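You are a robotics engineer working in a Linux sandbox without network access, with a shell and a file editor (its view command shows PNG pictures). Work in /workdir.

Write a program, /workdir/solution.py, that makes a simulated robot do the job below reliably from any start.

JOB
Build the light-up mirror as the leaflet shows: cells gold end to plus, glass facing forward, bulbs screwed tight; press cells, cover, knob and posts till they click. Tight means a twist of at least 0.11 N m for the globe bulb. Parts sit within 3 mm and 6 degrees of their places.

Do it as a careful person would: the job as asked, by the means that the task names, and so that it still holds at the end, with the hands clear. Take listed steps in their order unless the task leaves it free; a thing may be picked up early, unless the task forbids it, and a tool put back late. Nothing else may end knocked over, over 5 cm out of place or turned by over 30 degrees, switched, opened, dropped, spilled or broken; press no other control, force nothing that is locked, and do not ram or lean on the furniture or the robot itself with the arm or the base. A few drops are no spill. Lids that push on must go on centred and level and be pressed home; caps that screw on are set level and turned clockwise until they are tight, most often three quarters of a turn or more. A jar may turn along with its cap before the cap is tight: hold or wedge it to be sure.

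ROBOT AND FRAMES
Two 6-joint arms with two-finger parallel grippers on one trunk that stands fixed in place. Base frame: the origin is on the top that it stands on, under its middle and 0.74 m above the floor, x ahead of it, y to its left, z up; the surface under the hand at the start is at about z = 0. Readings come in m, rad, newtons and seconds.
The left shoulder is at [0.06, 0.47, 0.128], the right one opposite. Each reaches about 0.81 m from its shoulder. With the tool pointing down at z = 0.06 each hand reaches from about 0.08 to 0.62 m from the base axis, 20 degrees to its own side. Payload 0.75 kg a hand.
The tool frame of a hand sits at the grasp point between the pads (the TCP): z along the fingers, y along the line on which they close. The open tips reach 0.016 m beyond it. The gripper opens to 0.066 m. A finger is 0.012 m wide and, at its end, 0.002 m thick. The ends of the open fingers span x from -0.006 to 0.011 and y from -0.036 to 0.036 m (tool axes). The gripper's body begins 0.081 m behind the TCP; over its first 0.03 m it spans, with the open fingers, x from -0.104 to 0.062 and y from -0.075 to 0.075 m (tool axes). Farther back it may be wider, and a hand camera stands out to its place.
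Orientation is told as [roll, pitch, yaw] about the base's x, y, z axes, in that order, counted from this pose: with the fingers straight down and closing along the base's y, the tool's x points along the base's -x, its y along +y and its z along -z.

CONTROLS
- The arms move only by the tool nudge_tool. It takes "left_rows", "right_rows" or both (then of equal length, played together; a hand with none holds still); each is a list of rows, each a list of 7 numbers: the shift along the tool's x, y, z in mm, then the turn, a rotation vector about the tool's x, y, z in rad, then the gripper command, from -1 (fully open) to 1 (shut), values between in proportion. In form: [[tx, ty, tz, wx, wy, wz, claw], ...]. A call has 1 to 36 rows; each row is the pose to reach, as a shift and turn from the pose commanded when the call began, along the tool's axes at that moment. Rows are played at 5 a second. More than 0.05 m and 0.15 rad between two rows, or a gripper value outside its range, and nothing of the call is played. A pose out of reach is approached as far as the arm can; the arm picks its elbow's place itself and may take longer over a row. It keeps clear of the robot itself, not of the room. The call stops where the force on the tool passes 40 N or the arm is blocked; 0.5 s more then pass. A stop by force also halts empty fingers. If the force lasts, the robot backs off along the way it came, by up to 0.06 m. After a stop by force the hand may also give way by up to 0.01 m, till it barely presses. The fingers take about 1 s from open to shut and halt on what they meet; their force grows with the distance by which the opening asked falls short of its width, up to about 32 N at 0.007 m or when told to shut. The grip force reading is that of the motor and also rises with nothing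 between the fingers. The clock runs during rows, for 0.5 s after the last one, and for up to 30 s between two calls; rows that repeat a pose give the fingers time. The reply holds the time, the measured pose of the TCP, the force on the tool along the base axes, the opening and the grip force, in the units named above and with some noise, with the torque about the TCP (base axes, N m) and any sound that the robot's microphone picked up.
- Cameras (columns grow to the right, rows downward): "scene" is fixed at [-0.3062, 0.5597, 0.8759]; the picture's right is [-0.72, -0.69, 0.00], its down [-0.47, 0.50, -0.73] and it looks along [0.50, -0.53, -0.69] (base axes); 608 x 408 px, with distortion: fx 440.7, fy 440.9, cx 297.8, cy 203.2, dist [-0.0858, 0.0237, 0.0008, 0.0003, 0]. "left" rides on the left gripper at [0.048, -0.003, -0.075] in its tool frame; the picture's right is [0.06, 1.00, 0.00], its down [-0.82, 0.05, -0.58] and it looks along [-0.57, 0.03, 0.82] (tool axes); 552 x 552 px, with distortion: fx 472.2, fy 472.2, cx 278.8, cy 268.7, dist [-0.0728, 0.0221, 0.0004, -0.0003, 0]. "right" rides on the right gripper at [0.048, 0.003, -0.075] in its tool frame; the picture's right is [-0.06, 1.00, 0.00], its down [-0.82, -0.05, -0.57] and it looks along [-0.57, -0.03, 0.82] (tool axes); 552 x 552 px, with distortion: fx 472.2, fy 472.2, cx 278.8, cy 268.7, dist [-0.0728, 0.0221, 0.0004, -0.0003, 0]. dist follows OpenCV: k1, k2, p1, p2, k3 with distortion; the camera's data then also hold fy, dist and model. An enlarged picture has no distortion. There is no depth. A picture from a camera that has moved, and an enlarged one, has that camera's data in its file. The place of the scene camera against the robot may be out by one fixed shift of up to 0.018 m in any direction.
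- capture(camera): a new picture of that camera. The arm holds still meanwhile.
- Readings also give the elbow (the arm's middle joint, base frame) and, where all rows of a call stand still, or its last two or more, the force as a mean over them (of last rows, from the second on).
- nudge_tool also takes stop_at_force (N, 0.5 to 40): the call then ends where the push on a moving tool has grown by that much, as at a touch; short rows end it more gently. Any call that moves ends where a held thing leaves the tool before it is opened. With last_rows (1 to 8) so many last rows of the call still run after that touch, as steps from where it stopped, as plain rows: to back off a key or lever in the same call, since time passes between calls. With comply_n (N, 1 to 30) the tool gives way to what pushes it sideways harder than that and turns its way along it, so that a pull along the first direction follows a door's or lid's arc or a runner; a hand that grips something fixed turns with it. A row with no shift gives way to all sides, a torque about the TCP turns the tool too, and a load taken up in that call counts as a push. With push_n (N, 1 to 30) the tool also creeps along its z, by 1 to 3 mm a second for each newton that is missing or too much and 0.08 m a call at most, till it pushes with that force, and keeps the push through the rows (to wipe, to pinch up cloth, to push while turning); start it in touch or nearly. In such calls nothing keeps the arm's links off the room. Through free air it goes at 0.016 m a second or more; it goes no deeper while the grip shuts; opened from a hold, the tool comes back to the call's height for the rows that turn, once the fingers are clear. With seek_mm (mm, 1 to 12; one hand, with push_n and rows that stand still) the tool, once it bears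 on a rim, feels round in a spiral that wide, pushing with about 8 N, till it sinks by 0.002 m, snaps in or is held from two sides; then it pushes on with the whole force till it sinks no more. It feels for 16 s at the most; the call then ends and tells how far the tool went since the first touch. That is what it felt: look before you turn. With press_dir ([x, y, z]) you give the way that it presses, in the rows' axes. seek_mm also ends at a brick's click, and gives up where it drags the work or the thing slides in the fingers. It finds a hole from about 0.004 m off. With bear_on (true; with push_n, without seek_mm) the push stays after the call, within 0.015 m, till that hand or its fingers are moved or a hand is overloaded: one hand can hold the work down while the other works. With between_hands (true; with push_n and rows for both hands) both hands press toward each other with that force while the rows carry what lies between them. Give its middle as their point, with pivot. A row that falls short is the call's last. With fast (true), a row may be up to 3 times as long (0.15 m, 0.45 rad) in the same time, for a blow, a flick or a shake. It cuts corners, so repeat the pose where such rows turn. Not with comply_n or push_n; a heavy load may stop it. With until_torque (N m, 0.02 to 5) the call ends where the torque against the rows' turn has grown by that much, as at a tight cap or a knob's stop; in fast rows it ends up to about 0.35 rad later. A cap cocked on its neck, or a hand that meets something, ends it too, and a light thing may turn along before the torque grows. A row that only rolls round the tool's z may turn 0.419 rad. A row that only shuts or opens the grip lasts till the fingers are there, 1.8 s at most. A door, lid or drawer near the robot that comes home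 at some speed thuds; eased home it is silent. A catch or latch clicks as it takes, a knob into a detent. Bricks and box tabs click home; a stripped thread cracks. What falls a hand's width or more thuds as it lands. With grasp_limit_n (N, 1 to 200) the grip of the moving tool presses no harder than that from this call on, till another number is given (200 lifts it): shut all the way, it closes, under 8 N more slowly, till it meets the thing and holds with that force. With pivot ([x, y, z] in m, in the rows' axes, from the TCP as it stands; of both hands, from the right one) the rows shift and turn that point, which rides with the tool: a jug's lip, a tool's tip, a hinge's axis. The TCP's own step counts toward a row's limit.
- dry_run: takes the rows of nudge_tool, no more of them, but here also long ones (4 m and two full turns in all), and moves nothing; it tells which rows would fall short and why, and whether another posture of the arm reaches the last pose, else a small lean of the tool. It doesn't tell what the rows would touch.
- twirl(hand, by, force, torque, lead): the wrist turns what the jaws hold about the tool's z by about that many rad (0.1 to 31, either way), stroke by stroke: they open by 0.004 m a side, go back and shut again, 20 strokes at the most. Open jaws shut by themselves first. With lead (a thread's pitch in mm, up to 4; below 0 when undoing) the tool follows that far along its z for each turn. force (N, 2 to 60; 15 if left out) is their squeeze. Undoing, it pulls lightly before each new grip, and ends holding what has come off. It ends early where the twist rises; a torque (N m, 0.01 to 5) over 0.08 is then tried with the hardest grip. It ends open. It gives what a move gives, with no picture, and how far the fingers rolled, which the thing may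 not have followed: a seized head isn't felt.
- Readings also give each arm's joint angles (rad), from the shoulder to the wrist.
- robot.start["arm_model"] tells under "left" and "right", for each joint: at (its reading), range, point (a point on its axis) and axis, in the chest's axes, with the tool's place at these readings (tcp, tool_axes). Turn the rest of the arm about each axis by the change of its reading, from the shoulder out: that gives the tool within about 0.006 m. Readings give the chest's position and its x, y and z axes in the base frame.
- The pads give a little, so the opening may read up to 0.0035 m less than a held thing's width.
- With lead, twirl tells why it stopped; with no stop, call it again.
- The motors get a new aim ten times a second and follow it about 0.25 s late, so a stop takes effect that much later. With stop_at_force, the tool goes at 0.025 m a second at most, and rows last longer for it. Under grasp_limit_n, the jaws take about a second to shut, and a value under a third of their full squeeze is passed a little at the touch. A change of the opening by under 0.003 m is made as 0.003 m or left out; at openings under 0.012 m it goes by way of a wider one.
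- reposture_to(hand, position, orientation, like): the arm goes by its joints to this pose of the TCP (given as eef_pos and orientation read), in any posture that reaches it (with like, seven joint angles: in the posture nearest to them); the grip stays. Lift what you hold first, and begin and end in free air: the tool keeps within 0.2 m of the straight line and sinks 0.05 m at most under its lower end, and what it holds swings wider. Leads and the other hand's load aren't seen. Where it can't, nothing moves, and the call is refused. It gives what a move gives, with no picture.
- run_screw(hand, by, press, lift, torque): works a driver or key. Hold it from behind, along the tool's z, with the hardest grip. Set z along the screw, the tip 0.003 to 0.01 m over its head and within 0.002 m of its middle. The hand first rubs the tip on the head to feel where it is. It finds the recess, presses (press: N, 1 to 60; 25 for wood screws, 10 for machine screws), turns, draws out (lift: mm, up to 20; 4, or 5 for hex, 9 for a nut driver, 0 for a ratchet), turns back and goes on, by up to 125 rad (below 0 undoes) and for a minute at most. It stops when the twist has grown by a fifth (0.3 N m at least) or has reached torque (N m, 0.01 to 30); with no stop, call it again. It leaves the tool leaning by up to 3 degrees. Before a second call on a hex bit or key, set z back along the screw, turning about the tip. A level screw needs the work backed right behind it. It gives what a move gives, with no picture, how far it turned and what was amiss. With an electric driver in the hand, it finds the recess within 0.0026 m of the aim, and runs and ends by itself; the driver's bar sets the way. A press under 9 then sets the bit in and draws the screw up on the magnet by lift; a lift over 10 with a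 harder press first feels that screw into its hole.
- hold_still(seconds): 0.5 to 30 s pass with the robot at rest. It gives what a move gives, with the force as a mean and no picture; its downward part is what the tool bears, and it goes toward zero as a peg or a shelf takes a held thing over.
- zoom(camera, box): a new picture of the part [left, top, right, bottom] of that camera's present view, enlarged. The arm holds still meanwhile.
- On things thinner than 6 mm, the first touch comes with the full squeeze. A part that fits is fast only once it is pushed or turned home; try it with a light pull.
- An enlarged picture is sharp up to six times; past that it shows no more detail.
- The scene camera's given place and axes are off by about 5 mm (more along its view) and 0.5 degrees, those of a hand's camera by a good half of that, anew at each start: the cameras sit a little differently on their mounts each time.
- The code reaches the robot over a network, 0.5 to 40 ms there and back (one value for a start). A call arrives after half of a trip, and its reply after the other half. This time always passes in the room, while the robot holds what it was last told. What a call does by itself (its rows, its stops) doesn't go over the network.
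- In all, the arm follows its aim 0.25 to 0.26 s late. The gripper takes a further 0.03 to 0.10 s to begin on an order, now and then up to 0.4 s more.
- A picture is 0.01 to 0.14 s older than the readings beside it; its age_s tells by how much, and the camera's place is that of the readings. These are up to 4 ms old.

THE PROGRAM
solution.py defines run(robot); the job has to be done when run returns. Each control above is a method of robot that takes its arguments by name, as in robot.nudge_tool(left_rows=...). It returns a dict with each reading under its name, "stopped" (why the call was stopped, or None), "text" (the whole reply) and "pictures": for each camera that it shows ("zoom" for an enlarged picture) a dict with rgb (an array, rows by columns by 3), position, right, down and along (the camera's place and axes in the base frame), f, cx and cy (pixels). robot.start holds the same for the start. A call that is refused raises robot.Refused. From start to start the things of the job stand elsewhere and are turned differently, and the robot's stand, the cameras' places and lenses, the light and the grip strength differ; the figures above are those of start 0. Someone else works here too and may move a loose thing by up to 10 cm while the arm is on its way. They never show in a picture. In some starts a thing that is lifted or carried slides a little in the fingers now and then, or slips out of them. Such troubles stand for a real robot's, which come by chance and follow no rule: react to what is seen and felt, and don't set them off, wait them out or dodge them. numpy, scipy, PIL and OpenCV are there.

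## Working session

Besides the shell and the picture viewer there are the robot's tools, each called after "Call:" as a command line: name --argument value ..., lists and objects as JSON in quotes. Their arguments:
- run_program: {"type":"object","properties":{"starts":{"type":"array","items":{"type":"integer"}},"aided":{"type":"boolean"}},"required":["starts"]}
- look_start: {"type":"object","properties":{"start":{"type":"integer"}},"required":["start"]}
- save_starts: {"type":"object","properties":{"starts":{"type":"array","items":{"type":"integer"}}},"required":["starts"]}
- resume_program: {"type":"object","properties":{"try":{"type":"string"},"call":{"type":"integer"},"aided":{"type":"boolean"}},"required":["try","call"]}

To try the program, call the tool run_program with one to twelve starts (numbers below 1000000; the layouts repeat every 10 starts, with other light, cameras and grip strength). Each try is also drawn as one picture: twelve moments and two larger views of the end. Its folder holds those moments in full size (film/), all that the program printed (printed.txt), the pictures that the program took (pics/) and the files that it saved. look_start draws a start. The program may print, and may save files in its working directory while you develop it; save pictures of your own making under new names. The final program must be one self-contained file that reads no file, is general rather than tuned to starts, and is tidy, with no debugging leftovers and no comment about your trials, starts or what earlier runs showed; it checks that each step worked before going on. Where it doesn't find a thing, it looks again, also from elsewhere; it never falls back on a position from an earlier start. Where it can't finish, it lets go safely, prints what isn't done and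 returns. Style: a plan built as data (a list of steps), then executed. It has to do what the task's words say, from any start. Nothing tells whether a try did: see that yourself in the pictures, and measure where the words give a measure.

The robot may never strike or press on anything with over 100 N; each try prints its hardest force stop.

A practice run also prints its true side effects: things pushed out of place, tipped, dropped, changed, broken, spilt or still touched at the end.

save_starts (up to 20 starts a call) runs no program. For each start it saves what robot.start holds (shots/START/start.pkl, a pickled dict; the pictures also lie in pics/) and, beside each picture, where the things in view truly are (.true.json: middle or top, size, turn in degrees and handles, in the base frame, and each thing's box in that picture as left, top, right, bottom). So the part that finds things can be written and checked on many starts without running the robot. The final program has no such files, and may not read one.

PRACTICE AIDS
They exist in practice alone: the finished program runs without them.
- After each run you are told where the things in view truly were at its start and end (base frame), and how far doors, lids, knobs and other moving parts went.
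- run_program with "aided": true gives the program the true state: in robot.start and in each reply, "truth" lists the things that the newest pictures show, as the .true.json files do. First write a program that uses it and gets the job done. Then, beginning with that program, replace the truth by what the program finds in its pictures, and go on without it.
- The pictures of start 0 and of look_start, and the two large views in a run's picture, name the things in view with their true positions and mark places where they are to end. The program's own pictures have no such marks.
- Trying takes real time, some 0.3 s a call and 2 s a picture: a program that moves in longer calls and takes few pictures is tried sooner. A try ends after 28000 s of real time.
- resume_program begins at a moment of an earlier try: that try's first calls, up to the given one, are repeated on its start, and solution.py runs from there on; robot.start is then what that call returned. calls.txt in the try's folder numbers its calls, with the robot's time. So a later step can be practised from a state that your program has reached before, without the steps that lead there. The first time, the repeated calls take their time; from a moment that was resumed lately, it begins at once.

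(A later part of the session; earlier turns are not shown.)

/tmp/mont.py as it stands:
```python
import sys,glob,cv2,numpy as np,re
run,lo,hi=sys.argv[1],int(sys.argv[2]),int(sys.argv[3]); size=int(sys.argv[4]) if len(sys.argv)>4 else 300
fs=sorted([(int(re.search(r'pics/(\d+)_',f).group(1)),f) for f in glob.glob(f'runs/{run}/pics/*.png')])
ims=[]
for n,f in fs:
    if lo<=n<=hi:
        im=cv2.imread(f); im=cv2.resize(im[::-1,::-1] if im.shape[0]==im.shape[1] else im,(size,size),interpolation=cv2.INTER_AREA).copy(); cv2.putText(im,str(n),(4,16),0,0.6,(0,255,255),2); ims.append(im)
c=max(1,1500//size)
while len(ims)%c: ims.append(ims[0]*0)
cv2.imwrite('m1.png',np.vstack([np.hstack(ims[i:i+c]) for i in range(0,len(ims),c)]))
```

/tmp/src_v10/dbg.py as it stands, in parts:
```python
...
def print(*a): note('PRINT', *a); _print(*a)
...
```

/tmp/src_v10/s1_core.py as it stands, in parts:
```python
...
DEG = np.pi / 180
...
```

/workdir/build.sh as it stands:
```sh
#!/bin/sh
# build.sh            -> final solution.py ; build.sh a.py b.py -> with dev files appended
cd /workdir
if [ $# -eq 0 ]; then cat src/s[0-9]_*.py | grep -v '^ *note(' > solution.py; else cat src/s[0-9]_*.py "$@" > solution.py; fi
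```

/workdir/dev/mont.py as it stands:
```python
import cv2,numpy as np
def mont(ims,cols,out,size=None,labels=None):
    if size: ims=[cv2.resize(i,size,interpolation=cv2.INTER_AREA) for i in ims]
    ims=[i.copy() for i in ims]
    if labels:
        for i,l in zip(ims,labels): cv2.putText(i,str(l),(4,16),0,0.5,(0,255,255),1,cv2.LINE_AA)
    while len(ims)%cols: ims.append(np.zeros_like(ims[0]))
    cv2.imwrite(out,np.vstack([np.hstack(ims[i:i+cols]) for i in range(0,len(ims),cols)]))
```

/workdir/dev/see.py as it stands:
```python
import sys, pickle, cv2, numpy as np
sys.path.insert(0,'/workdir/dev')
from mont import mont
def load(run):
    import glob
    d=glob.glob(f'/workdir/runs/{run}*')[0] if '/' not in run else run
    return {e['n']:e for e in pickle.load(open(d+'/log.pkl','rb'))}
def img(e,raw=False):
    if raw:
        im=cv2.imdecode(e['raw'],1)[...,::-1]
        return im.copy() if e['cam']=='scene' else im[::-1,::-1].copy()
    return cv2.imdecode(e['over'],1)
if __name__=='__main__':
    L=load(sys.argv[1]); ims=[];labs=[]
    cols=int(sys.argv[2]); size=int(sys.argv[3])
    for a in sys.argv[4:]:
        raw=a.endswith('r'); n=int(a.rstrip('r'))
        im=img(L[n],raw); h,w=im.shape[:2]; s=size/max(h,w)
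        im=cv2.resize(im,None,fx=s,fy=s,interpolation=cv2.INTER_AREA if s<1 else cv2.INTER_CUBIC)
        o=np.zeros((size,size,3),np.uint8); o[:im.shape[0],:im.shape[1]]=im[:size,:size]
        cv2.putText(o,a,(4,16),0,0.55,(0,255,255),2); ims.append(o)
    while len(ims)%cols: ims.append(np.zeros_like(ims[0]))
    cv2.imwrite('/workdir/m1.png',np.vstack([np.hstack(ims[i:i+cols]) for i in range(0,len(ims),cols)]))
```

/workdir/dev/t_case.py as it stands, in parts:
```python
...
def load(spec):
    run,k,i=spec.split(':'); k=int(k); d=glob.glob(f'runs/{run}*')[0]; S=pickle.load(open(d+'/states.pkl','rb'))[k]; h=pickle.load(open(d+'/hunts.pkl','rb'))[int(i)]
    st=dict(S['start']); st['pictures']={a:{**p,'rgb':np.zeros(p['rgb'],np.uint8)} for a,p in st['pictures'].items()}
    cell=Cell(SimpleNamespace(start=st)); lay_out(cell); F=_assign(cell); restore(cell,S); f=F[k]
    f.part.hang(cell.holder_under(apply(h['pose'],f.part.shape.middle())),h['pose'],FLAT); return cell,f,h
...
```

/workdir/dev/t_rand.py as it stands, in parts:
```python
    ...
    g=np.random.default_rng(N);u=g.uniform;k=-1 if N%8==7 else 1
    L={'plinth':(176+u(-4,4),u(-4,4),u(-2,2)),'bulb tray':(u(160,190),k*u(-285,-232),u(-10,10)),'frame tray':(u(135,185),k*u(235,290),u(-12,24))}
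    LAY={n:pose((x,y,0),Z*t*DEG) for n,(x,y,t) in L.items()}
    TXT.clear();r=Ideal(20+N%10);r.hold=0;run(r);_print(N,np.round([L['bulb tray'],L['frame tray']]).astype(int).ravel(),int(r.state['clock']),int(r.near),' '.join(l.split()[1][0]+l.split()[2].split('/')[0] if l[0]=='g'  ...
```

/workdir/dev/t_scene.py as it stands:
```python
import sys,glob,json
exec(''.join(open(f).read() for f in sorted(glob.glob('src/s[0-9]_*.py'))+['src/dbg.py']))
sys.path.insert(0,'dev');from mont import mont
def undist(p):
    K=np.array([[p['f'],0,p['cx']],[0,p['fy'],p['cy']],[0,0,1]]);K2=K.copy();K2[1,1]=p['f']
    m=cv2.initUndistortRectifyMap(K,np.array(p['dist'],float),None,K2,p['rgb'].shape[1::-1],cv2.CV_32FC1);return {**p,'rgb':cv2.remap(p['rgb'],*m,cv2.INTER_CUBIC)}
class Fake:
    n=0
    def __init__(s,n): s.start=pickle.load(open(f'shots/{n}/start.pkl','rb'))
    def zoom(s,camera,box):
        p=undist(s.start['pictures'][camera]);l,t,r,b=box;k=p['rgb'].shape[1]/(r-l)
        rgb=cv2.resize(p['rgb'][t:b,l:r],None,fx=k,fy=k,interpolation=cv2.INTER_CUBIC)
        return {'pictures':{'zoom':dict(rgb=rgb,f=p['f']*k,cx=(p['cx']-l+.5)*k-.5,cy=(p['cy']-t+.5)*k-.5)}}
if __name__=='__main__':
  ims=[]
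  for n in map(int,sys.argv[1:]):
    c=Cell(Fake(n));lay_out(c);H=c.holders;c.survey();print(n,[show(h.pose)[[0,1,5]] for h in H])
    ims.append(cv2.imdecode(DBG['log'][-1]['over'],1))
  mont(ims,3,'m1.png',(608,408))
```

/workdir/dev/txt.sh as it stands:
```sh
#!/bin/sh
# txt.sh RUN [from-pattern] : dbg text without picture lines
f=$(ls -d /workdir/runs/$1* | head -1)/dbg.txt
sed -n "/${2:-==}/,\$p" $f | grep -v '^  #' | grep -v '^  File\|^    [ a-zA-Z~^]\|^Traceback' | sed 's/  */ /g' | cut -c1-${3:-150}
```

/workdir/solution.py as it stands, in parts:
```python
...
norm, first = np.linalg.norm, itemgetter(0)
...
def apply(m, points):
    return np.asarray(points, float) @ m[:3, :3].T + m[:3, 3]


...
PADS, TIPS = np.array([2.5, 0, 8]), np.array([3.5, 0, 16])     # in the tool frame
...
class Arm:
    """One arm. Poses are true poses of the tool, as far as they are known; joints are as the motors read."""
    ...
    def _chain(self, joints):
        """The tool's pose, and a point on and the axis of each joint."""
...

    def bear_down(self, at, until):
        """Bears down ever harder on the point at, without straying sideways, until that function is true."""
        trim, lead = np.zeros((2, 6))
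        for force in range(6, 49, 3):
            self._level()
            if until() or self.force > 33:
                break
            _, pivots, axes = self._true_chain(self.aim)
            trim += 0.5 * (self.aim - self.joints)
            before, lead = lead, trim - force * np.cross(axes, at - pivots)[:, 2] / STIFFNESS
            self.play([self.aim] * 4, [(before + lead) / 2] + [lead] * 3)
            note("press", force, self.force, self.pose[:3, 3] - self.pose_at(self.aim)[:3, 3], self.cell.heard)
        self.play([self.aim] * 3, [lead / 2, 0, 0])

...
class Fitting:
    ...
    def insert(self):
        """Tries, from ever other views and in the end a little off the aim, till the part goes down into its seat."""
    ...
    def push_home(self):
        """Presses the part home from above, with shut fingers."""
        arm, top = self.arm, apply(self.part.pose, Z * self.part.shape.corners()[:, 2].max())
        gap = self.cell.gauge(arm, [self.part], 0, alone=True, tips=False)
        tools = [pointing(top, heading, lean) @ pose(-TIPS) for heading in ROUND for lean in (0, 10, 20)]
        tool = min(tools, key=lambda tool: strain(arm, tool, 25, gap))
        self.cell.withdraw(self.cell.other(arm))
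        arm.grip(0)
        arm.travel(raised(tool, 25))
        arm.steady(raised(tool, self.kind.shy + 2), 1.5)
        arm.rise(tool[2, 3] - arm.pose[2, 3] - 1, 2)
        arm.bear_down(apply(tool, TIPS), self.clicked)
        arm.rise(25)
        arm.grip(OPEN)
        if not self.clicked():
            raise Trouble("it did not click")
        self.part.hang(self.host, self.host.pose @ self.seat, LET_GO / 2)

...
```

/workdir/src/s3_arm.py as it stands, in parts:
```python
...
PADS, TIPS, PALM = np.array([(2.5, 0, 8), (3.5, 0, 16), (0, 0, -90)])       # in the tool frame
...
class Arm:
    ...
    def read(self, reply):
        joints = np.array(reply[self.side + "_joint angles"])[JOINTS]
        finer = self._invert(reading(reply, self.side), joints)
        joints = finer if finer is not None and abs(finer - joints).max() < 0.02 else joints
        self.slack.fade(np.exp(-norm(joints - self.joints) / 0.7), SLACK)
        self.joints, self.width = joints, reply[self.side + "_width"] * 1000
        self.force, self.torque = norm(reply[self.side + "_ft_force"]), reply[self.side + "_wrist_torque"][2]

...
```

```bash
cd /workdir; python - <<'EOF'
s=open('dev/t_rand.py').read()
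s=s.replace("""    L={'plinth':(176+u(-4,4),u(-4,4),u(-2,2)),'bulb tray':(u(160,190),k*u(-285,-232),u(-10,10)),'frame tray':(u(135,185),k*u(235,290),u(-12,24))}
""","""    while True:
        L={'plinth':(176+u(-4,4),u(-4,4),u(-2,2)),'bulb tray':(u(150,190),k*u(-285,-232),u(-14,14)),'frame tray':(u(135,190),k*u(230,290),u(-24,24))}
        if all(abs(L[n][1])-89*np.cos(L[n][2]*DEG)-135*abs(np.sin(L[n][2]*DEG))-125>10 for n in list(L)[1:]): break
""")
open('dev/t_rand.py','w').write(s)
EOF
export OMP_NUM_THREADS=1 OPENBLAS_NUM_THREADS=1; (timeout 570 python dev/t_rand.py 1 100 130 > /tmp/r0.txt 2>&1 & timeout 570 python dev/t_rand.py 1 130 160 > /tmp/r1.txt 2>&1; wait); cat /tmp/r0.txt /tmp/r1.txt | grep -v '^real\|is built'
```

```text
100 [ 152 -233    3  178  285    9] 908 169 r0 r0 r0 r0 l18 l0 l10 l0 r26 r10 r0 r0 l15
101 [ 169 -283   11  167  253   -7] 900 153 r0 r0 r0 r15 l18 l0 l10 l0 r26 r10 r0 r0 l15
102 [ 181 -256   12  190  285  -16] 898 156 r0 r0 r0 r15 l18 l0 l10 l0 r26 r10 r0 r0 l15 n15
103 [ 175  268   -7  160 -268  -12] 884 153 l0 l0 l0 l0 r0 r18 r10 r0 l0 l0 l10 l26 r15
104 [ 155 -265    7  175  255    7] 903 171 r0 r0 r0 r15 l18 l0 l10 l0 r26 r10 r0 r0 l26
105 [ 170 -264   -8  184  262    5] 892 165 r0 r0 r0 r0 l18 l0 l10 l0 r26 r10 r0 r0 l15 n15
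106 [ 189 -277   -6  138  273   -5] 888 154 r0 r0 r0 r0 l18 l0 l10 l0 r26 r10 r0 r0 l15
107 [ 179 -259  -12  158  289  -16] 910 169 r0 r0 r0 r0 l18 l0 l10 l0 r26 r10 r0 r0 l15 n15
108 [ 164 -272  -12  161  284   -3] 888 160 r0 r0 r0 r0 l18 l0 l10 l0 r26 r10 r0 r0 l15
109 [ 163 -253   -9  143  260    2] 877 179 r0 r0 r0 r0 l18 l0 l10 l0 r26 r10 r0 r0 l15 n15
110 [ 170 -272   11  139  272  -19] 929 154 r0 r0 r0 r15 l18 l0 l10 l0 r26 r10 r0 r0 l15
111 [ 153  263   -3  187 -248    5] 871 165 l0 l0 l0 l0 r0 r18 r10 r0 l0 l0 l10 l26 r15
112 [ 151 -281    0  180  246   -9] 895 153 r0 r0 r0 r15 l18 l0 l10 l0 r26 r10 r0 r0 l26
113 [ 161 -277   -6  175  279   14] 924 152 r0 r0 r0 r0 l18 l0 l10 l0 r26 r10 r0 r0 l15 n15
114 [ 172 -276   -5  190  280  -20] 903 172 r0 r0 r0 r15 l18 l0 l10 l0 r26 r10 r0 r0 l15 n15
130 [ 166 -245   -1  136  260   10] 888 172 r0 r0 r0 r0 l18 l0 l10 l0 r26 r10 r0 r0 l15
131 [ 156 -281   14  184  265    6] 905 157 r0 r0 r0 r15 l18 l0 l10 l0 n15 r26 r10 r0 r0 l15 n15
132 [ 185 -241    3  165  286   23] 935 169 r0 r0 r0 r0 l18 l0 l10 l0 r26 r10 r0 r0 l15 n15
133 [ 173 -253   -7  180  282    4] 880 161 r0 r0 r0 r0 l18 l0 l10 l0 r26 r10 r0 r0 l15 n15
134 [ 181 -269    8  176  270  -14] 865 169 r0 r0 r0 r15 l18 l0 l10 l0 r26 r10 r0 r0 l15
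135 [ 163  273    3  174 -273   24] 885 154 l0 l0 l0 l0 r0 r18 r10 r0 l0 l0 l10 l26 r15
136 [ 155 -259    3  169  273  -11] 889 172 r0 r0 r0 r15 l18 l0 l10 l0 r26 r10 r0 r0 l15
137 [ 182 -258   -9  161  270  -11] 888 174 r0 r0 r0 r0 l18 l0 l10 l0 r26 r10 r0 r0 l15 n15
138 [ 189 -282    1  137  286   19] 915 154 r0 r0 r0 r15 l18 l0 l10 l0 r26 r10 r0 r0 l15
139 [ 181 -270   13  163  284   13] 910 158 r0 r0 r0 r15 l18 l0 l10 l0 r26 r10 r0 r0 l15 n15
140 [ 173 -267    2  176  277  -16] 905 162 r0 r0 r0 r15 l18 l0 l10 l0 r26 r10 r0 r0 l15 n15
141 [ 157 -256    3  156  248    2] 870 158 r0 r0 r0 r0 l18 l0 l10 l0 r26 r10 r0 r0 l15 n15
142 [ 159 -252    7  150  280  -21] 888 153 r0 r0 r0 r0 l18 l0 l10 l0 r26 r10 r0 r0 l15 n15
143 [ 163  245    6  188 -269   -2] 884 198 l0 l0 l0 l0 r0 r18 r10 r0 l0 l0 l10 l26 r15
```

```bash
cd /workdir; for f in runs/0{31,32}_*/dbg.txt; do awk -v F=$f '/^== /{t=substr($3,1,4)} /^press /{last=$2"/"int($3); if($0~/snap/&&!done[t NR]){s=s" "t":"last}} END{print substr(F,15,2) s}' $f; done | cut -c1-200; python - <<'EOF'
import json,glob
S=set()
for f in glob.glob('shots/*/pics/000_scene.true.json'):
    t=json.load(open(f));t=t if isinstance(t,list) else t['things']
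    S|={(x['name'],tuple(x['size'])) for x in t}
for s in sorted(S):print(s)
EOF
cat src/only.py
```

```text
60 cove:30/35 knob:24/31 post:24/22
61 knob:21/17 post:24/29 post:24/22
62 cove:27/29 knob:21/27 post:21/26
63 cove:27/27 knob:24/19 post:21/28
64 cove:24/27 knob:27/27
65 cove:21/24 knob:21/26 post:21/21
66 cove:27/27 knob:21/23 post:27/27
67 cove:27/26 knob:27/23 post:21/25
68 knob:24/19 post:21/24
69 knob:27/23 post:21/23 post:27/27
70 cove:30/27 knob:27/22 post:24/25
71 cove:24/21 knob:18/24 post:24/25
72 cove:21/19 knob:18/13 post:21/26 post:24/24
73 cove:30/30 knob:27/27 post:24/24
74 cove:21/20 knob:18/19
75 cove:24/29 knob:21/18
76 knob:24/22 post:18/24 post:24/22
77 knob:15/17
78 cove:24/30 knob:24/25 post:18/19
79 cove:18/20 knob:24/29 post:21/18
80 cove:21/23 knob:21/28
81 cove:21/21 knob:24/26
('battery cover', (0.086, 0.074, 0.022))
('blue cell', (0.065, 0.018, 0.018))
('bulb holder', (0.18, 0.27, 0.027))
('bulb rail', (0.244, 0.032, 0.031))
('dimmer knob', (0.026, 0.026, 0.017))
('frame holder', (0.176, 0.27, 0.024))
('globe bulb', (0.033, 0.033, 0.057))
('grooved post', (0.024, 0.02, 0.155))
('mirror leaflet', (0.42, 0.193, 0.265))
('mirror panel', (0.184, 0.006, 0.119))
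('mirror plinth', (0.25, 0.14, 0.042))
('round magnifier', (0.056, 0.008, 0.098))
def only(robot):
    return range(17) if robot.start['pictures']['scene']['position'][1] > 0 else range(4, 17)
```

```bash
cd /workdir; python - <<'EOF'
import sys; sys.path.insert(0,'dev'); from sub import *
sub(a,'''    def bear_down(self, at, until):
        """Bears down ever harder on the point at, without straying sideways, until that function is true."""
''','''    def bear_down(self, at, until, limit=33):
        """Bears down ever harder on the point at, without straying sideways, until that function is true or the
        force reads over limit."""
''')
sub(a,"self.force > 33:","self.force > limit:")
sub(j,"arm.bear_down(apply(tool, TIPS), self.clicked)","arm.bear_down(apply(tool, TIPS), self.clicked, 31 + 2 * self.tries)")
EOF
cat > src/knob.py <<'EOF'


def only(robot): return (3,)
_allows = Arm.allows
def allows_(self, joints, margin):
    return _allows(self, joints, margin) and (margin != 0.08 or norm(apply(self._chain(joints)[0], PALM) - self.pivots[1]) > 166)
Arm.allows = allows_
EOF
sh build.sh src/dbg.py src/knob.py; python -c "import ast;ast.parse(open('solution.py').read())"
```

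```text
(no output)
```

Call:
run_program --starts '[51,52,54,55,58,59,85,68]'

```text
start 51: the program ran to its end; ended at 234 s after 118 calls; force stops 0; side effects: none; picture: runs/037_start51/film.png
truly, at the start (base frame, m): mirror panel middle [0.161, 0.341, 0.066], turned 13.0 degrees; bulb rail middle [0.189, 0.22, 0.04], turned 13.0 degrees; round magnifier middle [0.175, 0.28, 0.055], turned 13.0 degrees; blue cell middle [0.158, -0.219, 0.031], turned -92.0 degrees; blue cell middle [0.154, -0.305, 0.031], turned -92.0 degrees; battery cover middle [0.083, -0.223, 0.033], turned -92.0 degrees; dimmer knob middle [0.079, -0.313, 0.031], turned -92.0 degrees; grooved post middle [0.092, 0.261, 0.084], turned -77.0 degrees; grooved post middle [0.258, 0.299, 0.084], turned -77.0 degrees; globe bulb middle [0.216, -0.224, 0.035], turned -92.0 degrees; globe bulb middle [0.213, -0.304, 0.035], turned -92.0 degrees; globe bulb middle [0.276, -0.227, 0.035], turned -92.0 degrees; globe bulb middle [0.273, -0.307, 0.035], turned -92.0 degrees; frame holder middle [0.175, 0.28, 0.012], turned -77.0 degrees; bulb holder middle [0.169, -0.262, 0.014], turned -92.0 degrees
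truly, at the end (base frame, m): mirror panel middle [0.161, 0.341, 0.066], turned 13.0 degrees; bulb rail middle [0.189, 0.22, 0.04], turned 13.0 degrees; round magnifier middle [0.175, 0.28, 0.055], turned 13.0 degrees; blue cell middle [0.158, -0.219, 0.031], turned -92.0 degrees; blue cell middle [0.154, -0.305, 0.031], turned -92.0 degrees; battery cover middle [0.083, -0.223, 0.033], turned -92.0 degrees; dimmer knob middle [0.146, -0.03, 0.039], turned -90.0 degrees; grooved post middle [0.092, 0.261, 0.084], turned -77.0 degrees; grooved post middle [0.258, 0.299, 0.084], turned -77.0 degrees; globe bulb middle [0.216, -0.224, 0.035], turned -92.0 degrees; globe bulb middle [0.213, -0.304, 0.035], turned -92.0 degrees; globe bulb middle [0.276, -0.227, 0.035], turned -92.0 degrees; globe bulb middle [0.273, -0.307, 0.035], turned -92.0 degrees; frame holder middle [0.175, 0.28, 0.012], turned -77.0 degrees; bulb holder middle [0.169, -0.262, 0.014], turned -92.0 degrees
the mirror is built
real 369 pics 28

start 52: the program ran to its end; ended at 224 s after 106 calls; force stops 0; side effects: none; picture: runs/037_start52/film.png
truly, at the start (base frame, m): mirror panel middle [0.184, 0.314, 0.066], turned -6.0 degrees; bulb rail middle [0.171, 0.19, 0.04], turned -6.0 degrees; round magnifier middle [0.177, 0.252, 0.055], turned -6.0 degrees; blue cell middle [0.166, -0.229, 0.031], turned -90.0 degrees; blue cell middle [0.165, -0.315, 0.031], turned -90.0 degrees; battery cover middle [0.091, -0.237, 0.033], turned -90.0 degrees; dimmer knob middle [0.091, -0.327, 0.031], turned -90.0 degrees; grooved post middle [0.093, 0.261, 0.084], turned -96.0 degrees; grooved post middle [0.262, 0.243, 0.084], turned -96.0 degrees; globe bulb middle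 [0.224, -0.232, 0.035], turned -90.0 degrees; globe bulb middle [0.224, -0.312, 0.035], turned -90.0 degrees; globe bulb middle [0.284, -0.233, 0.035], turned -90.0 degrees; globe bulb middle [0.284, -0.313, 0.035], turned -90.0 degrees; frame holder middle [0.177, 0.252, 0.012], turned -96.0 degrees; bulb holder middle [0.179, -0.272, 0.014], turned -90.0 degrees
truly, at the end (base frame, m): mirror panel middle [0.184, 0.314, 0.066], turned -6.0 degrees; bulb rail middle [0.171, 0.19, 0.04], turned -6.0 degrees; round magnifier middle [0.177, 0.252, 0.055], turned -6.0 degrees; blue cell middle [0.166, -0.229, 0.031], turned -90.0 degrees; blue cell middle [0.165, -0.315, 0.031], turned -90.0 degrees; battery cover middle [0.091, -0.237, 0.033], turned -90.0 degrees; dimmer knob middle [0.146, -0.03, 0.039], turned -90.0 degrees; grooved post middle [0.093, 0.261, 0.084], turned -96.0 degrees; grooved post middle [0.262, 0.243, 0.084], turned -96.0 degrees; globe bulb middle [0.224, -0.232, 0.035], turned -90.0 degrees; globe bulb middle [0.224, -0.312, 0.035], turned -90.0 degrees; globe bulb middle [0.284, -0.233, 0.035], turned -90.0 degrees; globe bulb middle [0.284, -0.313, 0.035], turned -90.0 degrees; bulb holder middle [0.179, -0.272, 0.014], turned -90.0 degrees; frame holder middle [0.177, 0.252, 0.012], turned -96.0 degrees
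the mirror is built
real 359 pics 31

start 54: the program ran to its end; ended at 249 s after 129 calls; force stops 0; side effects: none; picture: runs/037_start54/film.png
truly, at the start (base frame, m): mirror panel middle [0.146, 0.301, 0.066], turned -4.0 degrees; bulb rail middle [0.137, 0.177, 0.04], turned -4.0 degrees; round magnifier middle [0.141, 0.239, 0.055], turned -4.0 degrees; blue cell middle [0.169, -0.218, 0.031], turned -95.0 degrees; blue cell middle [0.162, -0.303, 0.031], turned -95.0 degrees; battery cover middle [0.094, -0.219, 0.033], turned -95.0 degrees; dimmer knob middle [0.087, -0.309, 0.031], turned -95.0 degrees; grooved post middle [0.057, 0.245, 0.084], turned -94.0 degrees; grooved post middle [0.226, 0.233, 0.084], turned -94.0 degrees; globe bulb middle [0.227, -0.225, 0.035], turned -95.0 degrees; globe bulb middle [0.22, -0.305, 0.035], turned -95.0 degrees; globe bulb middle [0.287, -0.23, 0.035], turned -95.0 degrees; globe bulb middle [0.28, -0.31, 0.035], turned -95.0 degrees; bulb holder middle [0.179, -0.262, 0.014], turned -95.0 degrees; frame holder middle [0.141, 0.239, 0.012], turned -94.0 degrees; mirror leaflet middle [0.435, -0.001, 0.133], turned -90.0 degrees
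truly, at the end (base frame, m): mirror panel middle [0.146, 0.301, 0.066], turned -4.0 degrees; bulb rail middle [0.137, 0.177, 0.04], turned -4.0 degrees; round magnifier middle [0.141, 0.239, 0.055], turned -4.0 degrees; blue cell middle [0.169, -0.218, 0.031], turned -95.0 degrees; blue cell middle [0.162, -0.303, 0.031], turned -95.0 degrees; battery cover middle [0.094, -0.219, 0.033], turned -95.0 degrees; dimmer knob middle [0.146, -0.03, 0.039], turned -90.0 degrees; grooved post middle [0.057, 0.245, 0.084], turned -94.0 degrees; grooved post middle [0.226, 0.233, 0.084], turned -94.0 degrees; globe bulb middle [0.227, -0.225, 0.035], turned -95.0 degrees; globe bulb middle [0.22, -0.305, 0.035], turned -95.0 degrees; globe bulb middle [0.287, -0.23, 0.035], turned -95.0 degrees; globe bulb middle [0.28, -0.31, 0.035], turned -95.0 degrees; bulb holder middle [0.179, -0.262, 0.014], turned -95.0 degrees; frame holder middle [0.141, 0.239, 0.012], turned -94.0 degrees
the mirror is built
real 369 pics 32

start 55: the program ran to its end; ended at 256 s after 133 calls; force stops 0; side effects: none; picture: runs/037_start55/film.png
truly, at the start (base frame, m): mirror panel middle [0.155, 0.338, 0.066], turned 16.0 degrees; bulb rail middle [0.189, 0.219, 0.04], turned 16.0 degrees; round magnifier middle [0.172, 0.278, 0.055], turned 16.0 degrees; blue cell middle [0.16, -0.224, 0.031], turned -86.0 degrees; blue cell middle [0.166, -0.31, 0.031], turned -86.0 degrees; battery cover middle [0.086, -0.238, 0.033], turned -86.0 degrees; dimmer knob middle [0.093, -0.327, 0.031], turned -86.0 degrees; grooved post middle [0.09, 0.255, 0.084], turned -74.0 degrees; grooved post middle [0.254, 0.302, 0.084], turned -74.0 degrees; globe bulb middle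 [0.219, -0.222, 0.035], turned -86.0 degrees; globe bulb middle [0.225, -0.302, 0.035], turned -86.0 degrees; globe bulb middle [0.278, -0.218, 0.035], turned -86.0 degrees; globe bulb middle [0.284, -0.298, 0.035], turned -86.0 degrees; mirror leaflet middle [0.439, -0.005, 0.133], turned -90.0 degrees; mirror plinth middle [0.176, 0.0, 0.021], turned -90.0 degrees; frame holder middle [0.172, 0.278, 0.012], turned -74.0 degrees
truly, at the end (base frame, m): mirror panel middle [0.155, 0.338, 0.066], turned 16.0 degrees; bulb rail middle [0.189, 0.219, 0.04], turned 16.0 degrees; round magnifier middle [0.172, 0.278, 0.055], turned 16.0 degrees; blue cell middle [0.16, -0.224, 0.031], turned -86.0 degrees; blue cell middle [0.166, -0.31, 0.031], turned -86.0 degrees; battery cover middle [0.086, -0.238, 0.033], turned -86.0 degrees; dimmer knob middle [0.146, -0.03, 0.039], turned -89.0 degrees; grooved post middle [0.09, 0.255, 0.084], turned -74.0 degrees; grooved post middle [0.254, 0.302, 0.084], turned -74.0 degrees; globe bulb middle [0.218, -0.222, 0.035], turned -86.0 degrees; globe bulb middle [0.225, -0.302, 0.035], turned -86.0 degrees; globe bulb middle [0.278, -0.218, 0.035], turned -86.0 degrees; globe bulb middle [0.284, -0.298, 0.035], turned -86.0 degrees; frame holder middle [0.172, 0.278, 0.012], turned -74.0 degrees; bulb holder middle [0.177, -0.266, 0.014], turned -86.0 degrees
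the mirror is built
real 383 pics 32

start 58: the program ran to its end; ended at 243 s after 121 calls; force stops 0; side effects: none; picture: runs/037_start58/film.png
truly, at the start (base frame, m): mirror panel middle [0.183, 0.333, 0.066], turned -2.0 degrees; bulb rail middle [0.178, 0.209, 0.04], turned -2.0 degrees; round magnifier middle [0.18, 0.271, 0.055], turned -2.0 degrees; blue cell middle [0.163, -0.231, 0.031], turned -89.0 degrees; blue cell middle [0.165, -0.317, 0.031], turned -89.0 degrees; battery cover middle [0.089, -0.24, 0.033], turned -89.0 degrees; dimmer knob middle [0.091, -0.33, 0.031], turned -89.0 degrees; grooved post middle [0.095, 0.274, 0.084], turned -92.0 degrees; grooved post middle [0.265, 0.268, 0.084], turned -92.0 degrees; globe bulb middle [0.222, -0.232, 0.035], turned -89.0 degrees; globe bulb middle [0.224, -0.312, 0.035], turned -89.0 degrees; globe bulb middle [0.282, -0.231, 0.035], turned -89.0 degrees; globe bulb middle [0.284, -0.311, 0.035], turned -89.0 degrees; frame holder middle [0.18, 0.271, 0.012], turned -92.0 degrees; bulb holder middle [0.178, -0.273, 0.014], turned -89.0 degrees
truly, at the end (base frame, m): mirror panel middle [0.183, 0.333, 0.066], turned -2.0 degrees; bulb rail middle [0.178, 0.209, 0.04], turned -2.0 degrees; round magnifier middle [0.18, 0.271, 0.055], turned -2.0 degrees; blue cell middle [0.163, -0.231, 0.031], turned -89.0 degrees; blue cell middle [0.165, -0.317, 0.031], turned -89.0 degrees; battery cover middle [0.089, -0.24, 0.033], turned -89.0 degrees; dimmer knob middle [0.146, -0.03, 0.039], turned -79.0 degrees; grooved post middle [0.095, 0.274, 0.084], turned -92.0 degrees; grooved post middle [0.265, 0.268, 0.084], turned -92.0 degrees; globe bulb middle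 [0.222, -0.232, 0.035], turned -89.0 degrees; globe bulb middle [0.224, -0.312, 0.035], turned -89.0 degrees; globe bulb middle [0.282, -0.231, 0.035], turned -89.0 degrees; globe bulb middle [0.284, -0.311, 0.035], turned -89.0 degrees; bulb holder middle [0.178, -0.273, 0.014], turned -89.0 degrees; frame holder middle [0.18, 0.271, 0.012], turned -92.0 degrees
the mirror is built
real 363 pics 30

start 59: the program ran to its end; ended at 268 s after 131 calls; force stops 0; side effects: none; picture: runs/037_start59/film.png
truly, at the start (base frame, m): mirror panel middle [0.158, 0.306, 0.066], turned -7.0 degrees; bulb rail middle [0.143, 0.183, 0.04], turned -7.0 degrees; round magnifier middle [0.151, 0.244, 0.055], turned -7.0 degrees; blue cell middle [0.168, -0.224, 0.031], turned -90.0 degrees; blue cell middle [0.168, -0.31, 0.031], turned -90.0 degrees; battery cover middle [0.094, -0.231, 0.033], turned -90.0 degrees; dimmer knob middle [0.093, -0.321, 0.031], turned -90.0 degrees; grooved post middle [0.066, 0.254, 0.084], turned -97.0 degrees; grooved post middle [0.235, 0.234, 0.084], turned -97.0 degrees; globe bulb middle [0.227, -0.227, 0.035], turned -90.0 degrees; globe bulb middle [0.226, -0.307, 0.035], turned -90.0 degrees; globe bulb middle [0.287, -0.228, 0.035], turned -90.0 degrees; globe bulb middle [0.286, -0.308, 0.035], turned -90.0 degrees; bulb holder middle [0.181, -0.267, 0.014], turned -90.0 degrees; mirror leaflet middle [0.434, 0.005, 0.133], turned -90.0 degrees; frame holder middle [0.151, 0.244, 0.012], turned -97.0 degrees
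truly, at the end (base frame, m): mirror panel middle [0.158, 0.306, 0.066], turned -7.0 degrees; bulb rail middle [0.143, 0.183, 0.04], turned -7.0 degrees; round magnifier middle [0.151, 0.244, 0.055], turned -7.0 degrees; blue cell middle [0.168, -0.224, 0.031], turned -90.0 degrees; blue cell middle [0.168, -0.31, 0.031], turned -90.0 degrees; battery cover middle [0.094, -0.231, 0.033], turned -90.0 degrees; dimmer knob middle [0.146, -0.03, 0.039], turned -90.0 degrees; grooved post middle [0.066, 0.254, 0.084], turned -97.0 degrees; grooved post middle [0.235, 0.234, 0.084], turned -97.0 degrees; globe bulb middle [0.227, -0.227, 0.035], turned -90.0 degrees; globe bulb middle [0.226, -0.307, 0.035], turned -90.0 degrees; globe bulb middle [0.287, -0.228, 0.035], turned -90.0 degrees; globe bulb middle [0.286, -0.308, 0.035], turned -90.0 degrees; bulb holder middle [0.181, -0.267, 0.014], turned -90.0 degrees; frame holder middle [0.151, 0.244, 0.012], turned -97.0 degrees
the mirror is built
real 393 pics 32

start 85: the program ran to its end; ended at 241 s after 124 calls; force stops 0; side effects: none; picture: runs/037_start85/film.png
truly, at the start (base frame, m): mirror panel middle [0.155, 0.338, 0.066], turned 16.0 degrees; bulb rail middle [0.189, 0.219, 0.04], turned 16.0 degrees; round magnifier middle [0.172, 0.278, 0.055], turned 16.0 degrees; blue cell middle [0.16, -0.224, 0.031], turned -86.0 degrees; blue cell middle [0.167, -0.31, 0.031], turned -86.0 degrees; battery cover middle [0.086, -0.238, 0.033], turned -86.0 degrees; dimmer knob middle [0.093, -0.327, 0.031], turned -86.0 degrees; grooved post middle [0.09, 0.255, 0.084], turned -74.0 degrees; grooved post middle [0.254, 0.302, 0.084], turned -74.0 degrees; globe bulb middle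 [0.219, -0.222, 0.035], turned -86.0 degrees; globe bulb middle [0.225, -0.302, 0.035], turned -86.0 degrees; globe bulb middle [0.278, -0.218, 0.035], turned -86.0 degrees; globe bulb middle [0.285, -0.298, 0.035], turned -86.0 degrees; bulb holder middle [0.177, -0.266, 0.014], turned -86.0 degrees; frame holder middle [0.172, 0.278, 0.012], turned -74.0 degrees
truly, at the end (base frame, m): mirror panel middle [0.155, 0.338, 0.066], turned 16.0 degrees; bulb rail middle [0.189, 0.219, 0.04], turned 16.0 degrees; round magnifier middle [0.172, 0.278, 0.055], turned 16.0 degrees; blue cell middle [0.16, -0.224, 0.031], turned -86.0 degrees; blue cell middle [0.167, -0.31, 0.031], turned -86.0 degrees; battery cover middle [0.086, -0.238, 0.033], turned -86.0 degrees; dimmer knob middle [0.146, -0.03, 0.039], turned -88.0 degrees; grooved post middle [0.09, 0.255, 0.084], turned -74.0 degrees; globe bulb middle [0.219, -0.222, 0.035], turned -86.0 degrees; globe bulb middle [0.225, -0.302, 0.035], turned -86.0 degrees; globe bulb middle [0.278, -0.218, 0.035], turned -86.0 degrees; globe bulb middle [0.285, -0.298, 0.035], turned -86.0 degrees; bulb holder middle [0.177, -0.266, 0.014], turned -86.0 degrees; frame holder middle [0.172, 0.278, 0.012], turned -74.0 degrees
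the mirror is built
real 374 pics 28

start 68: the program ran to its end; ended at 235 s after 116 calls; force stops 0; side effects: none; picture: runs/037_start68/film.png
truly, at the start (base frame, m): mirror panel middle [0.183, 0.333, 0.066], turned -2.0 degrees; bulb rail middle [0.178, 0.209, 0.04], turned -2.0 degrees; round magnifier middle [0.18, 0.271, 0.055], turned -2.0 degrees; blue cell middle [0.163, -0.231, 0.031], turned -89.0 degrees; blue cell middle [0.165, -0.317, 0.031], turned -89.0 degrees; battery cover middle [0.089, -0.24, 0.033], turned -89.0 degrees; dimmer knob middle [0.091, -0.33, 0.031], turned -89.0 degrees; grooved post middle [0.096, 0.274, 0.084], turned -92.0 degrees; grooved post middle [0.265, 0.268, 0.084], turned -92.0 degrees; globe bulb middle [0.222, -0.232, 0.035], turned -89.0 degrees; globe bulb middle [0.224, -0.312, 0.035], turned -89.0 degrees; globe bulb middle [0.282, -0.231, 0.035], turned -89.0 degrees; globe bulb middle [0.284, -0.311, 0.035], turned -89.0 degrees; bulb holder middle [0.178, -0.273, 0.014], turned -89.0 degrees; frame holder middle [0.18, 0.271, 0.012], turned -92.0 degrees; mirror leaflet middle [0.436, 0.007, 0.133], turned -91.0 degrees
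truly, at the end (base frame, m): mirror panel middle [0.183, 0.333, 0.066], turned -2.0 degrees; bulb rail middle [0.178, 0.209, 0.04], turned -2.0 degrees; round magnifier middle [0.18, 0.271, 0.055], turned -2.0 degrees; blue cell middle [0.163, -0.231, 0.031], turned -89.0 degrees; blue cell middle [0.165, -0.317, 0.031], turned -89.0 degrees; battery cover middle [0.089, -0.24, 0.033], turned -89.0 degrees; dimmer knob middle [0.146, -0.03, 0.039], turned -90.0 degrees; grooved post middle [0.096, 0.274, 0.084], turned -92.0 degrees; grooved post middle [0.265, 0.268, 0.084], turned -92.0 degrees; globe bulb middle [0.222, -0.232, 0.035], turned -89.0 degrees; globe bulb middle [0.224, -0.312, 0.035], turned -89.0 degrees; globe bulb middle [0.282, -0.231, 0.035], turned -89.0 degrees; globe bulb middle [0.284, -0.311, 0.035], turned -89.0 degrees; frame holder middle [0.18, 0.271, 0.012], turned -92.0 degrees; bulb holder middle [0.178, -0.273, 0.014], turned -89.0 degrees; mirror leaflet middle [0.436, 0.007, 0.133], turned -91.0 degrees
the mirror is built
real 366 pics 32
```

```bash
cd /workdir; for f in runs/037_*; do echo $f; sh dev/txt.sh ${f#runs/} '== 3' 130 | grep '^grasp\|^hover\|^lowered\|snap\|PRINT\|^left\|!' | tr '\n' ';' | cut -c1-620; echo; done; sh dev/txt.sh 037_start58 '== 3' 130 | grep -v steady | tail -30
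```

```text
runs/037_start51
grasp right 15/15 2.87 44 [ 0. 5.3 18. 119.3 -119.3 15.7] [-30. -30. 30.5 0. 0. 0. ];hover [-0.23 0.37 13.61];lowered [-0.14 0.73 1.51]; ! 107 nudge_tool {'heard': 'snap'};press 21 18.92 [-0. -0.42 -1. ] ['snap'];left [ 0.2 -0.1 0.1 -0.6 -0.2 -0. ];PRINT the mirror is built;

runs/037_start52
grasp right 15/15 2.78 44 [ -0. 5.3 18. 119.3 -119.3 15.7] [-30. -30. 30.5 0. 0. 0. ];hover [-0.22 -0.09 12.75]; ! 95 nudge_tool {'heard': 'snap'}; down [0.64 1.07 0.16] 10.86 ['snap'];left [ 0. 0. 0.2 -0.1 0.4 0. ];PRINT the mirror is built;

runs/037_start54
grasp right 15/15 2.89 44 [ -0. 5.3 18. 119.3 -119.3 15.7] [-30. -30. 30.5 0. 0. 0. ];hover [-0.02 -0.77 13.15];lowered [0.18 0.34 1.37];left [ 0.2 0.2 1.2 -0.4 -0.5 -0. ]; ! 125 nudge_tool {'heard': 'snap'};press 21 27.03 [ 0.12 -0.35 -0.81] ['snap'];PRINT the mirror is built;

runs/037_start55
grasp right 15/15 2.92 44 [ 2.6 4.6 18. 83.3 -144.3 11. ] [-30. -30. 30.5 0. 0. 0. ];hover [-0.45 -0.44 13.21];lowered [ 0.22 -0.01 1.1 ];left [ 0.3 -0.4 1.2 -0.4 -0.8 -0. ]; ! 129 nudge_tool {'heard': 'snap'};press 21 26.84 [-0.2 -0.16 -1. ] ['snap'];PRINT the mirror is built;

runs/037_start58
grasp right 15/15 2.89 44 [ -0. 5.3 18. 119.3 -119.3 15.7] [-30. -30. 30.5 0. 0. 0. ];hover [-0.15 -0.37 13.64];lowered [0.03 0.82 1.31]; ! 112 nudge_tool {'heard': 'snap'};press 27 25.89 [ 0.23 -0.72 -1.32] ['snap'];left [ 0. 0. 0.2 -0.3 0.7 0. ];PRINT the mirror is built;

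runs/037_start59
grasp right 15/15 2.92 44 [ 0. 5.3 18. 119.3 -119.3 15.7] [-30. -30. 30.5 0. 0. 0. ];hover [-0.36 -0.18 13.89];lowered [-0.22 0.02 1.32];left [-0.2 0.1 1.2 -0.7 0.5 -0. ]; ! 127 nudge_tool {'heard': 'snap'};press 21 23.02 [-0.08 -0.65 -0.99] ['snap'];PRINT the mirror is built;

runs/037_start68
grasp right 15/15 2.89 44 [ -0. 5.3 18. 119.3 -119.3 15.7] [-30. -30. 30.5 0. 0. 0. ];hover [ 0.44 -0.51 12.97];lowered [0.22 0.77 1.65]; ! 106 nudge_tool {'heard': 'snap'};press 21 19.86 [ 0.22 -0.33 -1.45] ['snap'];left [-0. 0. 0.2 -0.3 0.6 -0. ];PRINT the mirror is built;

runs/037_start85
grasp right 15/15 2.91 44 [ 2.6 4.6 18. 83.3 -144.3 11. ] [-30. -30. 30.5 0. 0. 0. ];hover [-0.07 -0.51 13.77];lowered [ 0.52 -0.21 0.9 ];left [ 0.7 -0.1 1.1 0.5 -1.3 0. ]; ! 120 nudge_tool {'heard': 'snap'};press 18 25.66 [-0.68 -0.7 -0.88] ['snap'];PRINT the mirror is built;

== 3 knob press call 55 125.4
grasp right 15/15 2.89 44 [ -0. 5.3 18. 119.3 -119.3 15.7] [-30. -30. 30.5 0. 0. 0. ]
fetch miss [-0.32 -0.2 -0.18]
at grasp [-0.43 1.08 0.06]
held 25.1 [ 0.1 1. -0.6 -0.3 -0.1 -0.1]
held 24.8 [ 0. 0.7 0.6 -0.6 -0.3 -0.1]
held 24.8 [ 0. 0.7 0.2 -0.1 -0.2 -0.1]
held 24.8 [-0. 0.9 -0.1 1.4 0.1 -0.1]
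hover [-0.15 -0.37 13.64]
 down [ 0.17 -0.06 8.16] 0.06 []
 down [ 0.06 -0.25 2.54] 0.43 []
 down [0.05 0.09 1.24] 2.54 []
 down [0.05 0.21 1.15] 4.55 []
 down [0.04 0.5 1.06] 6.48 []
 down [0.05 0.65 0.97] 8.32 []
 down [0.14 0.67 0.77] 9.98 []
held 24.5 [-0.1 1.2 -0.4 2.2 -0.2 -0.1]
lowered [0.03 0.82 1.31]
press 6 12.51 [-0.1 -0.01 -0.1 ] []
press 9 8.21 [-0.1 -0. 0.02] []
press 12 11.91 [ 0.01 -0.11 -0.01] []
press 15 18.05 [-0.09 -0.2 -0.09] []
press 18 15.52 [-0.09 -0.3 -0. ] []
press 21 20.3 [-0.18 -0.32 -0.04] []
press 24 23.64 [ 0.02 -0.41 -0.2 ] []
 ! 112 nudge_tool {'heard': 'snap'}
press 27 25.89 [ 0.23 -0.72 -1.32] ['snap']
left [ 0. 0. 0.2 -0.3 0.7 0. ]
PRINT the mirror is built
```

```bash
cd /workdir; grep '  #' runs/037_start58/dbg.txt | tail -12 | cut -c1-100; python dev/see.py 037_start58 3 520 20r 22r 25r 27r 29r 30r
```

```text
  #19 r  bulb t:602/1.00/0.70 cell:77/1.00/0.75 cover:1412/0.91/1.00 knob:582/0.93/0.58
  #20 r  bulb t:642/1.00/1.00 cell:121/1.00/0.87 cover:991/0.80/1.00 knob:664/0.87/0.63
  #21 r  plinth:1018/0.92/0.93 knob:645/0.85/0.56
  #22 s  plinth:2065/0.91/1.00 bulb t:800/0.60/0.88 cell:257/0.95/0.84 cell:154/0.95/0.73 cover:840/
  #23 l  plinth:2974/0.78/0.98 bulb t:249/0.60/1.00 cell:256/0.92/0.63 cell:90/0.96/0.78 knob:199/0.
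  #24 l  plinth:1093/0.82/1.00 bulb t:166/1.00/1.00 knob:489/0.96/0.64 bulb:148/1.00/0.98 bulb:99/0.
  #25 l  plinth:2259/0.88/0.99 bulb t:260/0.60/0.79 cell:248/0.96/0.51 cell:80/1.00/0.73 cover:616/0
  #26 l  plinth:1305/0.87/0.94 bulb t:117/0.75/1.00 cover:714/0.61/1.00 knob:513/0.94/0.51
  #27 l  plinth:1480/0.89/0.97 bulb t:126/0.87/1.00 cover:727/0.68/1.00 knob:519/0.91/0.40
  #28 l  plinth:2082/0.88/0.99 bulb t:249/0.66/0.75 cell:248/0.93/0.52 cell:83/1.00/0.75 cover:535/0
  #29 r  plinth:2723/0.95/1.00 knob:561/0.90/0.59
  #30 l  plinth:1714/0.96/1.00 bulb t:251/0.55/1.00 cover:433/0.64/1.00 knob:865/0.98/0.44
```

View /workdir/m1.png

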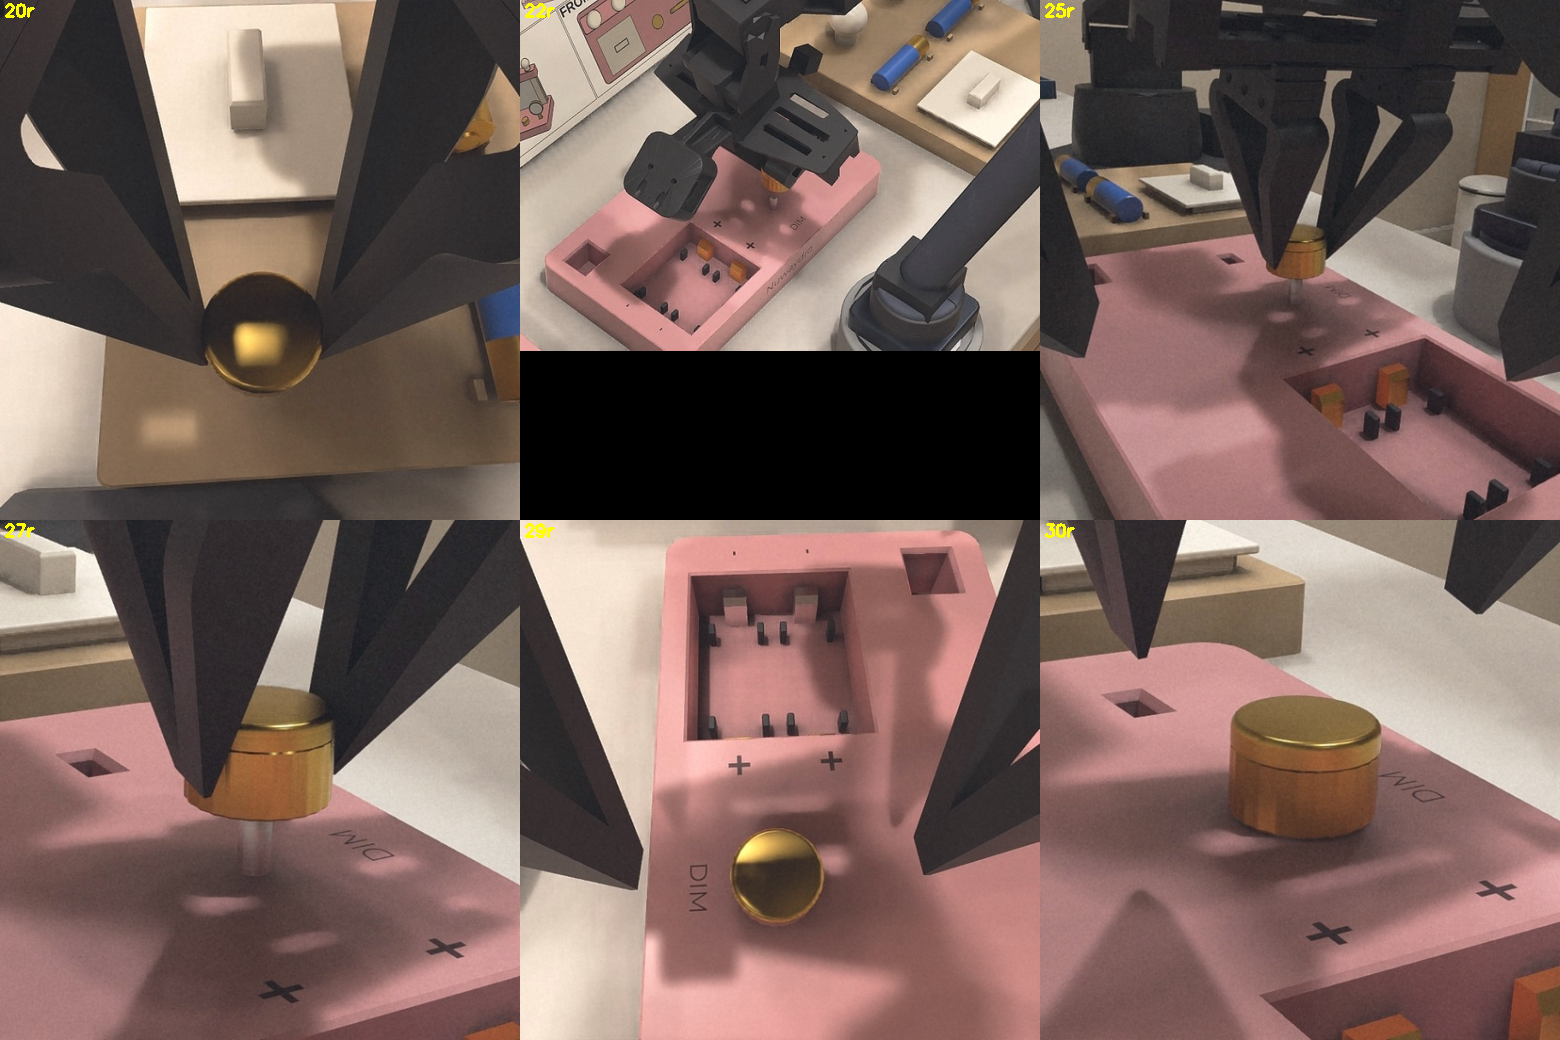

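```bash
cd /workdir; export OMP_NUM_THREADS=1 OPENBLAS_NUM_THREADS=1; python dev/t_fake.py 1 25 28 23 | grep -v '^real'; sh build.sh; python /tmp/unused.py; awk 'length>120' solution.py; wc -l solution.py; grep -n "note(\|DBG\|open(\|truth\|traceback" solution.py; rm -rf /tmp/src_v11; cp -r src /tmp/src_v11; cp solution.py /tmp/final_v11.py; sed -n 1,60p solution.py
```

```text
the mirror is built
25 909.5 ['right 0/0', 'right 0/0', 'right 0/0', 'right 15/15', 'left 18/18', 'left 0/0', 'left 10/10', 'left 0/0', 'right 26/26', 'right 10/10', 'right 0/0', 'right 0/0', 'left 15/15', 'way 15']
the mirror is built
28 881.8 ['right 0/0', 'right 0/0', 'right 0/0', 'right 15/15', 'left 18/18', 'left 0/0', 'left 10/10', 'left 0/0', 'right 26/26', 'right 10/10', 'right 0/0', 'right 0/0', 'left 15/15', 'way 15']
the mirror is built
23 884.3 ['right 0/0', 'right 0/0', 'right 0/0', 'right 0/0', 'left 18/18', 'left 0/0', 'left 10/10', 'left 0/0', 'right 26/26', 'right 10/10', 'right 0/0', 'right 0/0', 'left 15/15', 'way 15']
def run
undefined set()
2205 solution.py
"""Builds the light-up mirror with two arms.

One Kalman filter holds the errors of arms and cameras and the place of every part. It is corrected
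by fitting the parts' outlines to pictures. The job is a list of steps (PLAN); for each, one hand
fetches and fits the part while the other hand's camera watches. Lengths are in mm, angles in rad.
"""
from collections import defaultdict
from contextlib import suppress
from dataclasses import dataclass
from functools import cached_property, partial
from itertools import chain, islice, product
from operator import itemgetter
from types import SimpleNamespace

import cv2
import numpy as np
from scipy.spatial import ConvexHull
from scipy.spatial.distance import cdist

DEG = np.pi / 180
X, Y, Z = np.eye(3)
AROUND = np.r_[np.eye(3), -np.eye(3)] * 20      # points by which to compare two poses
AFAR = np.array([-300.0, 200, 500])             # any eye from which to take points of an outline
norm, first = np.linalg.norm, itemgetter(0)


class Trouble(Exception):
    """A step did not go as it should."""


class Lost(Trouble):
    """A thing is nowhere to be seen."""


class NoWay(Trouble):
    """An arm cannot get to where it should."""


# ---------------------------------------------------------------- rigid motions

def pose(place=(0, 0, 0), turn=(0, 0, 0)):
    """The 4 x 4 pose with this place and rotation vector."""
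    m = np.eye(4)
    m[:3, :3] = cv2.Rodrigues(np.array(turn, float))[0]
    m[:3, 3] = place
    return m


def turned(axis, angle):
    return pose(turn=axis * angle)


def raised(m, height):
    return pose(Z * height) @ m


def frame(x, y, z, place):
    """The pose with about these axes."""
    u, _, v = np.linalg.svd(np.c_[x, y, z])
    m = pose(place)
```

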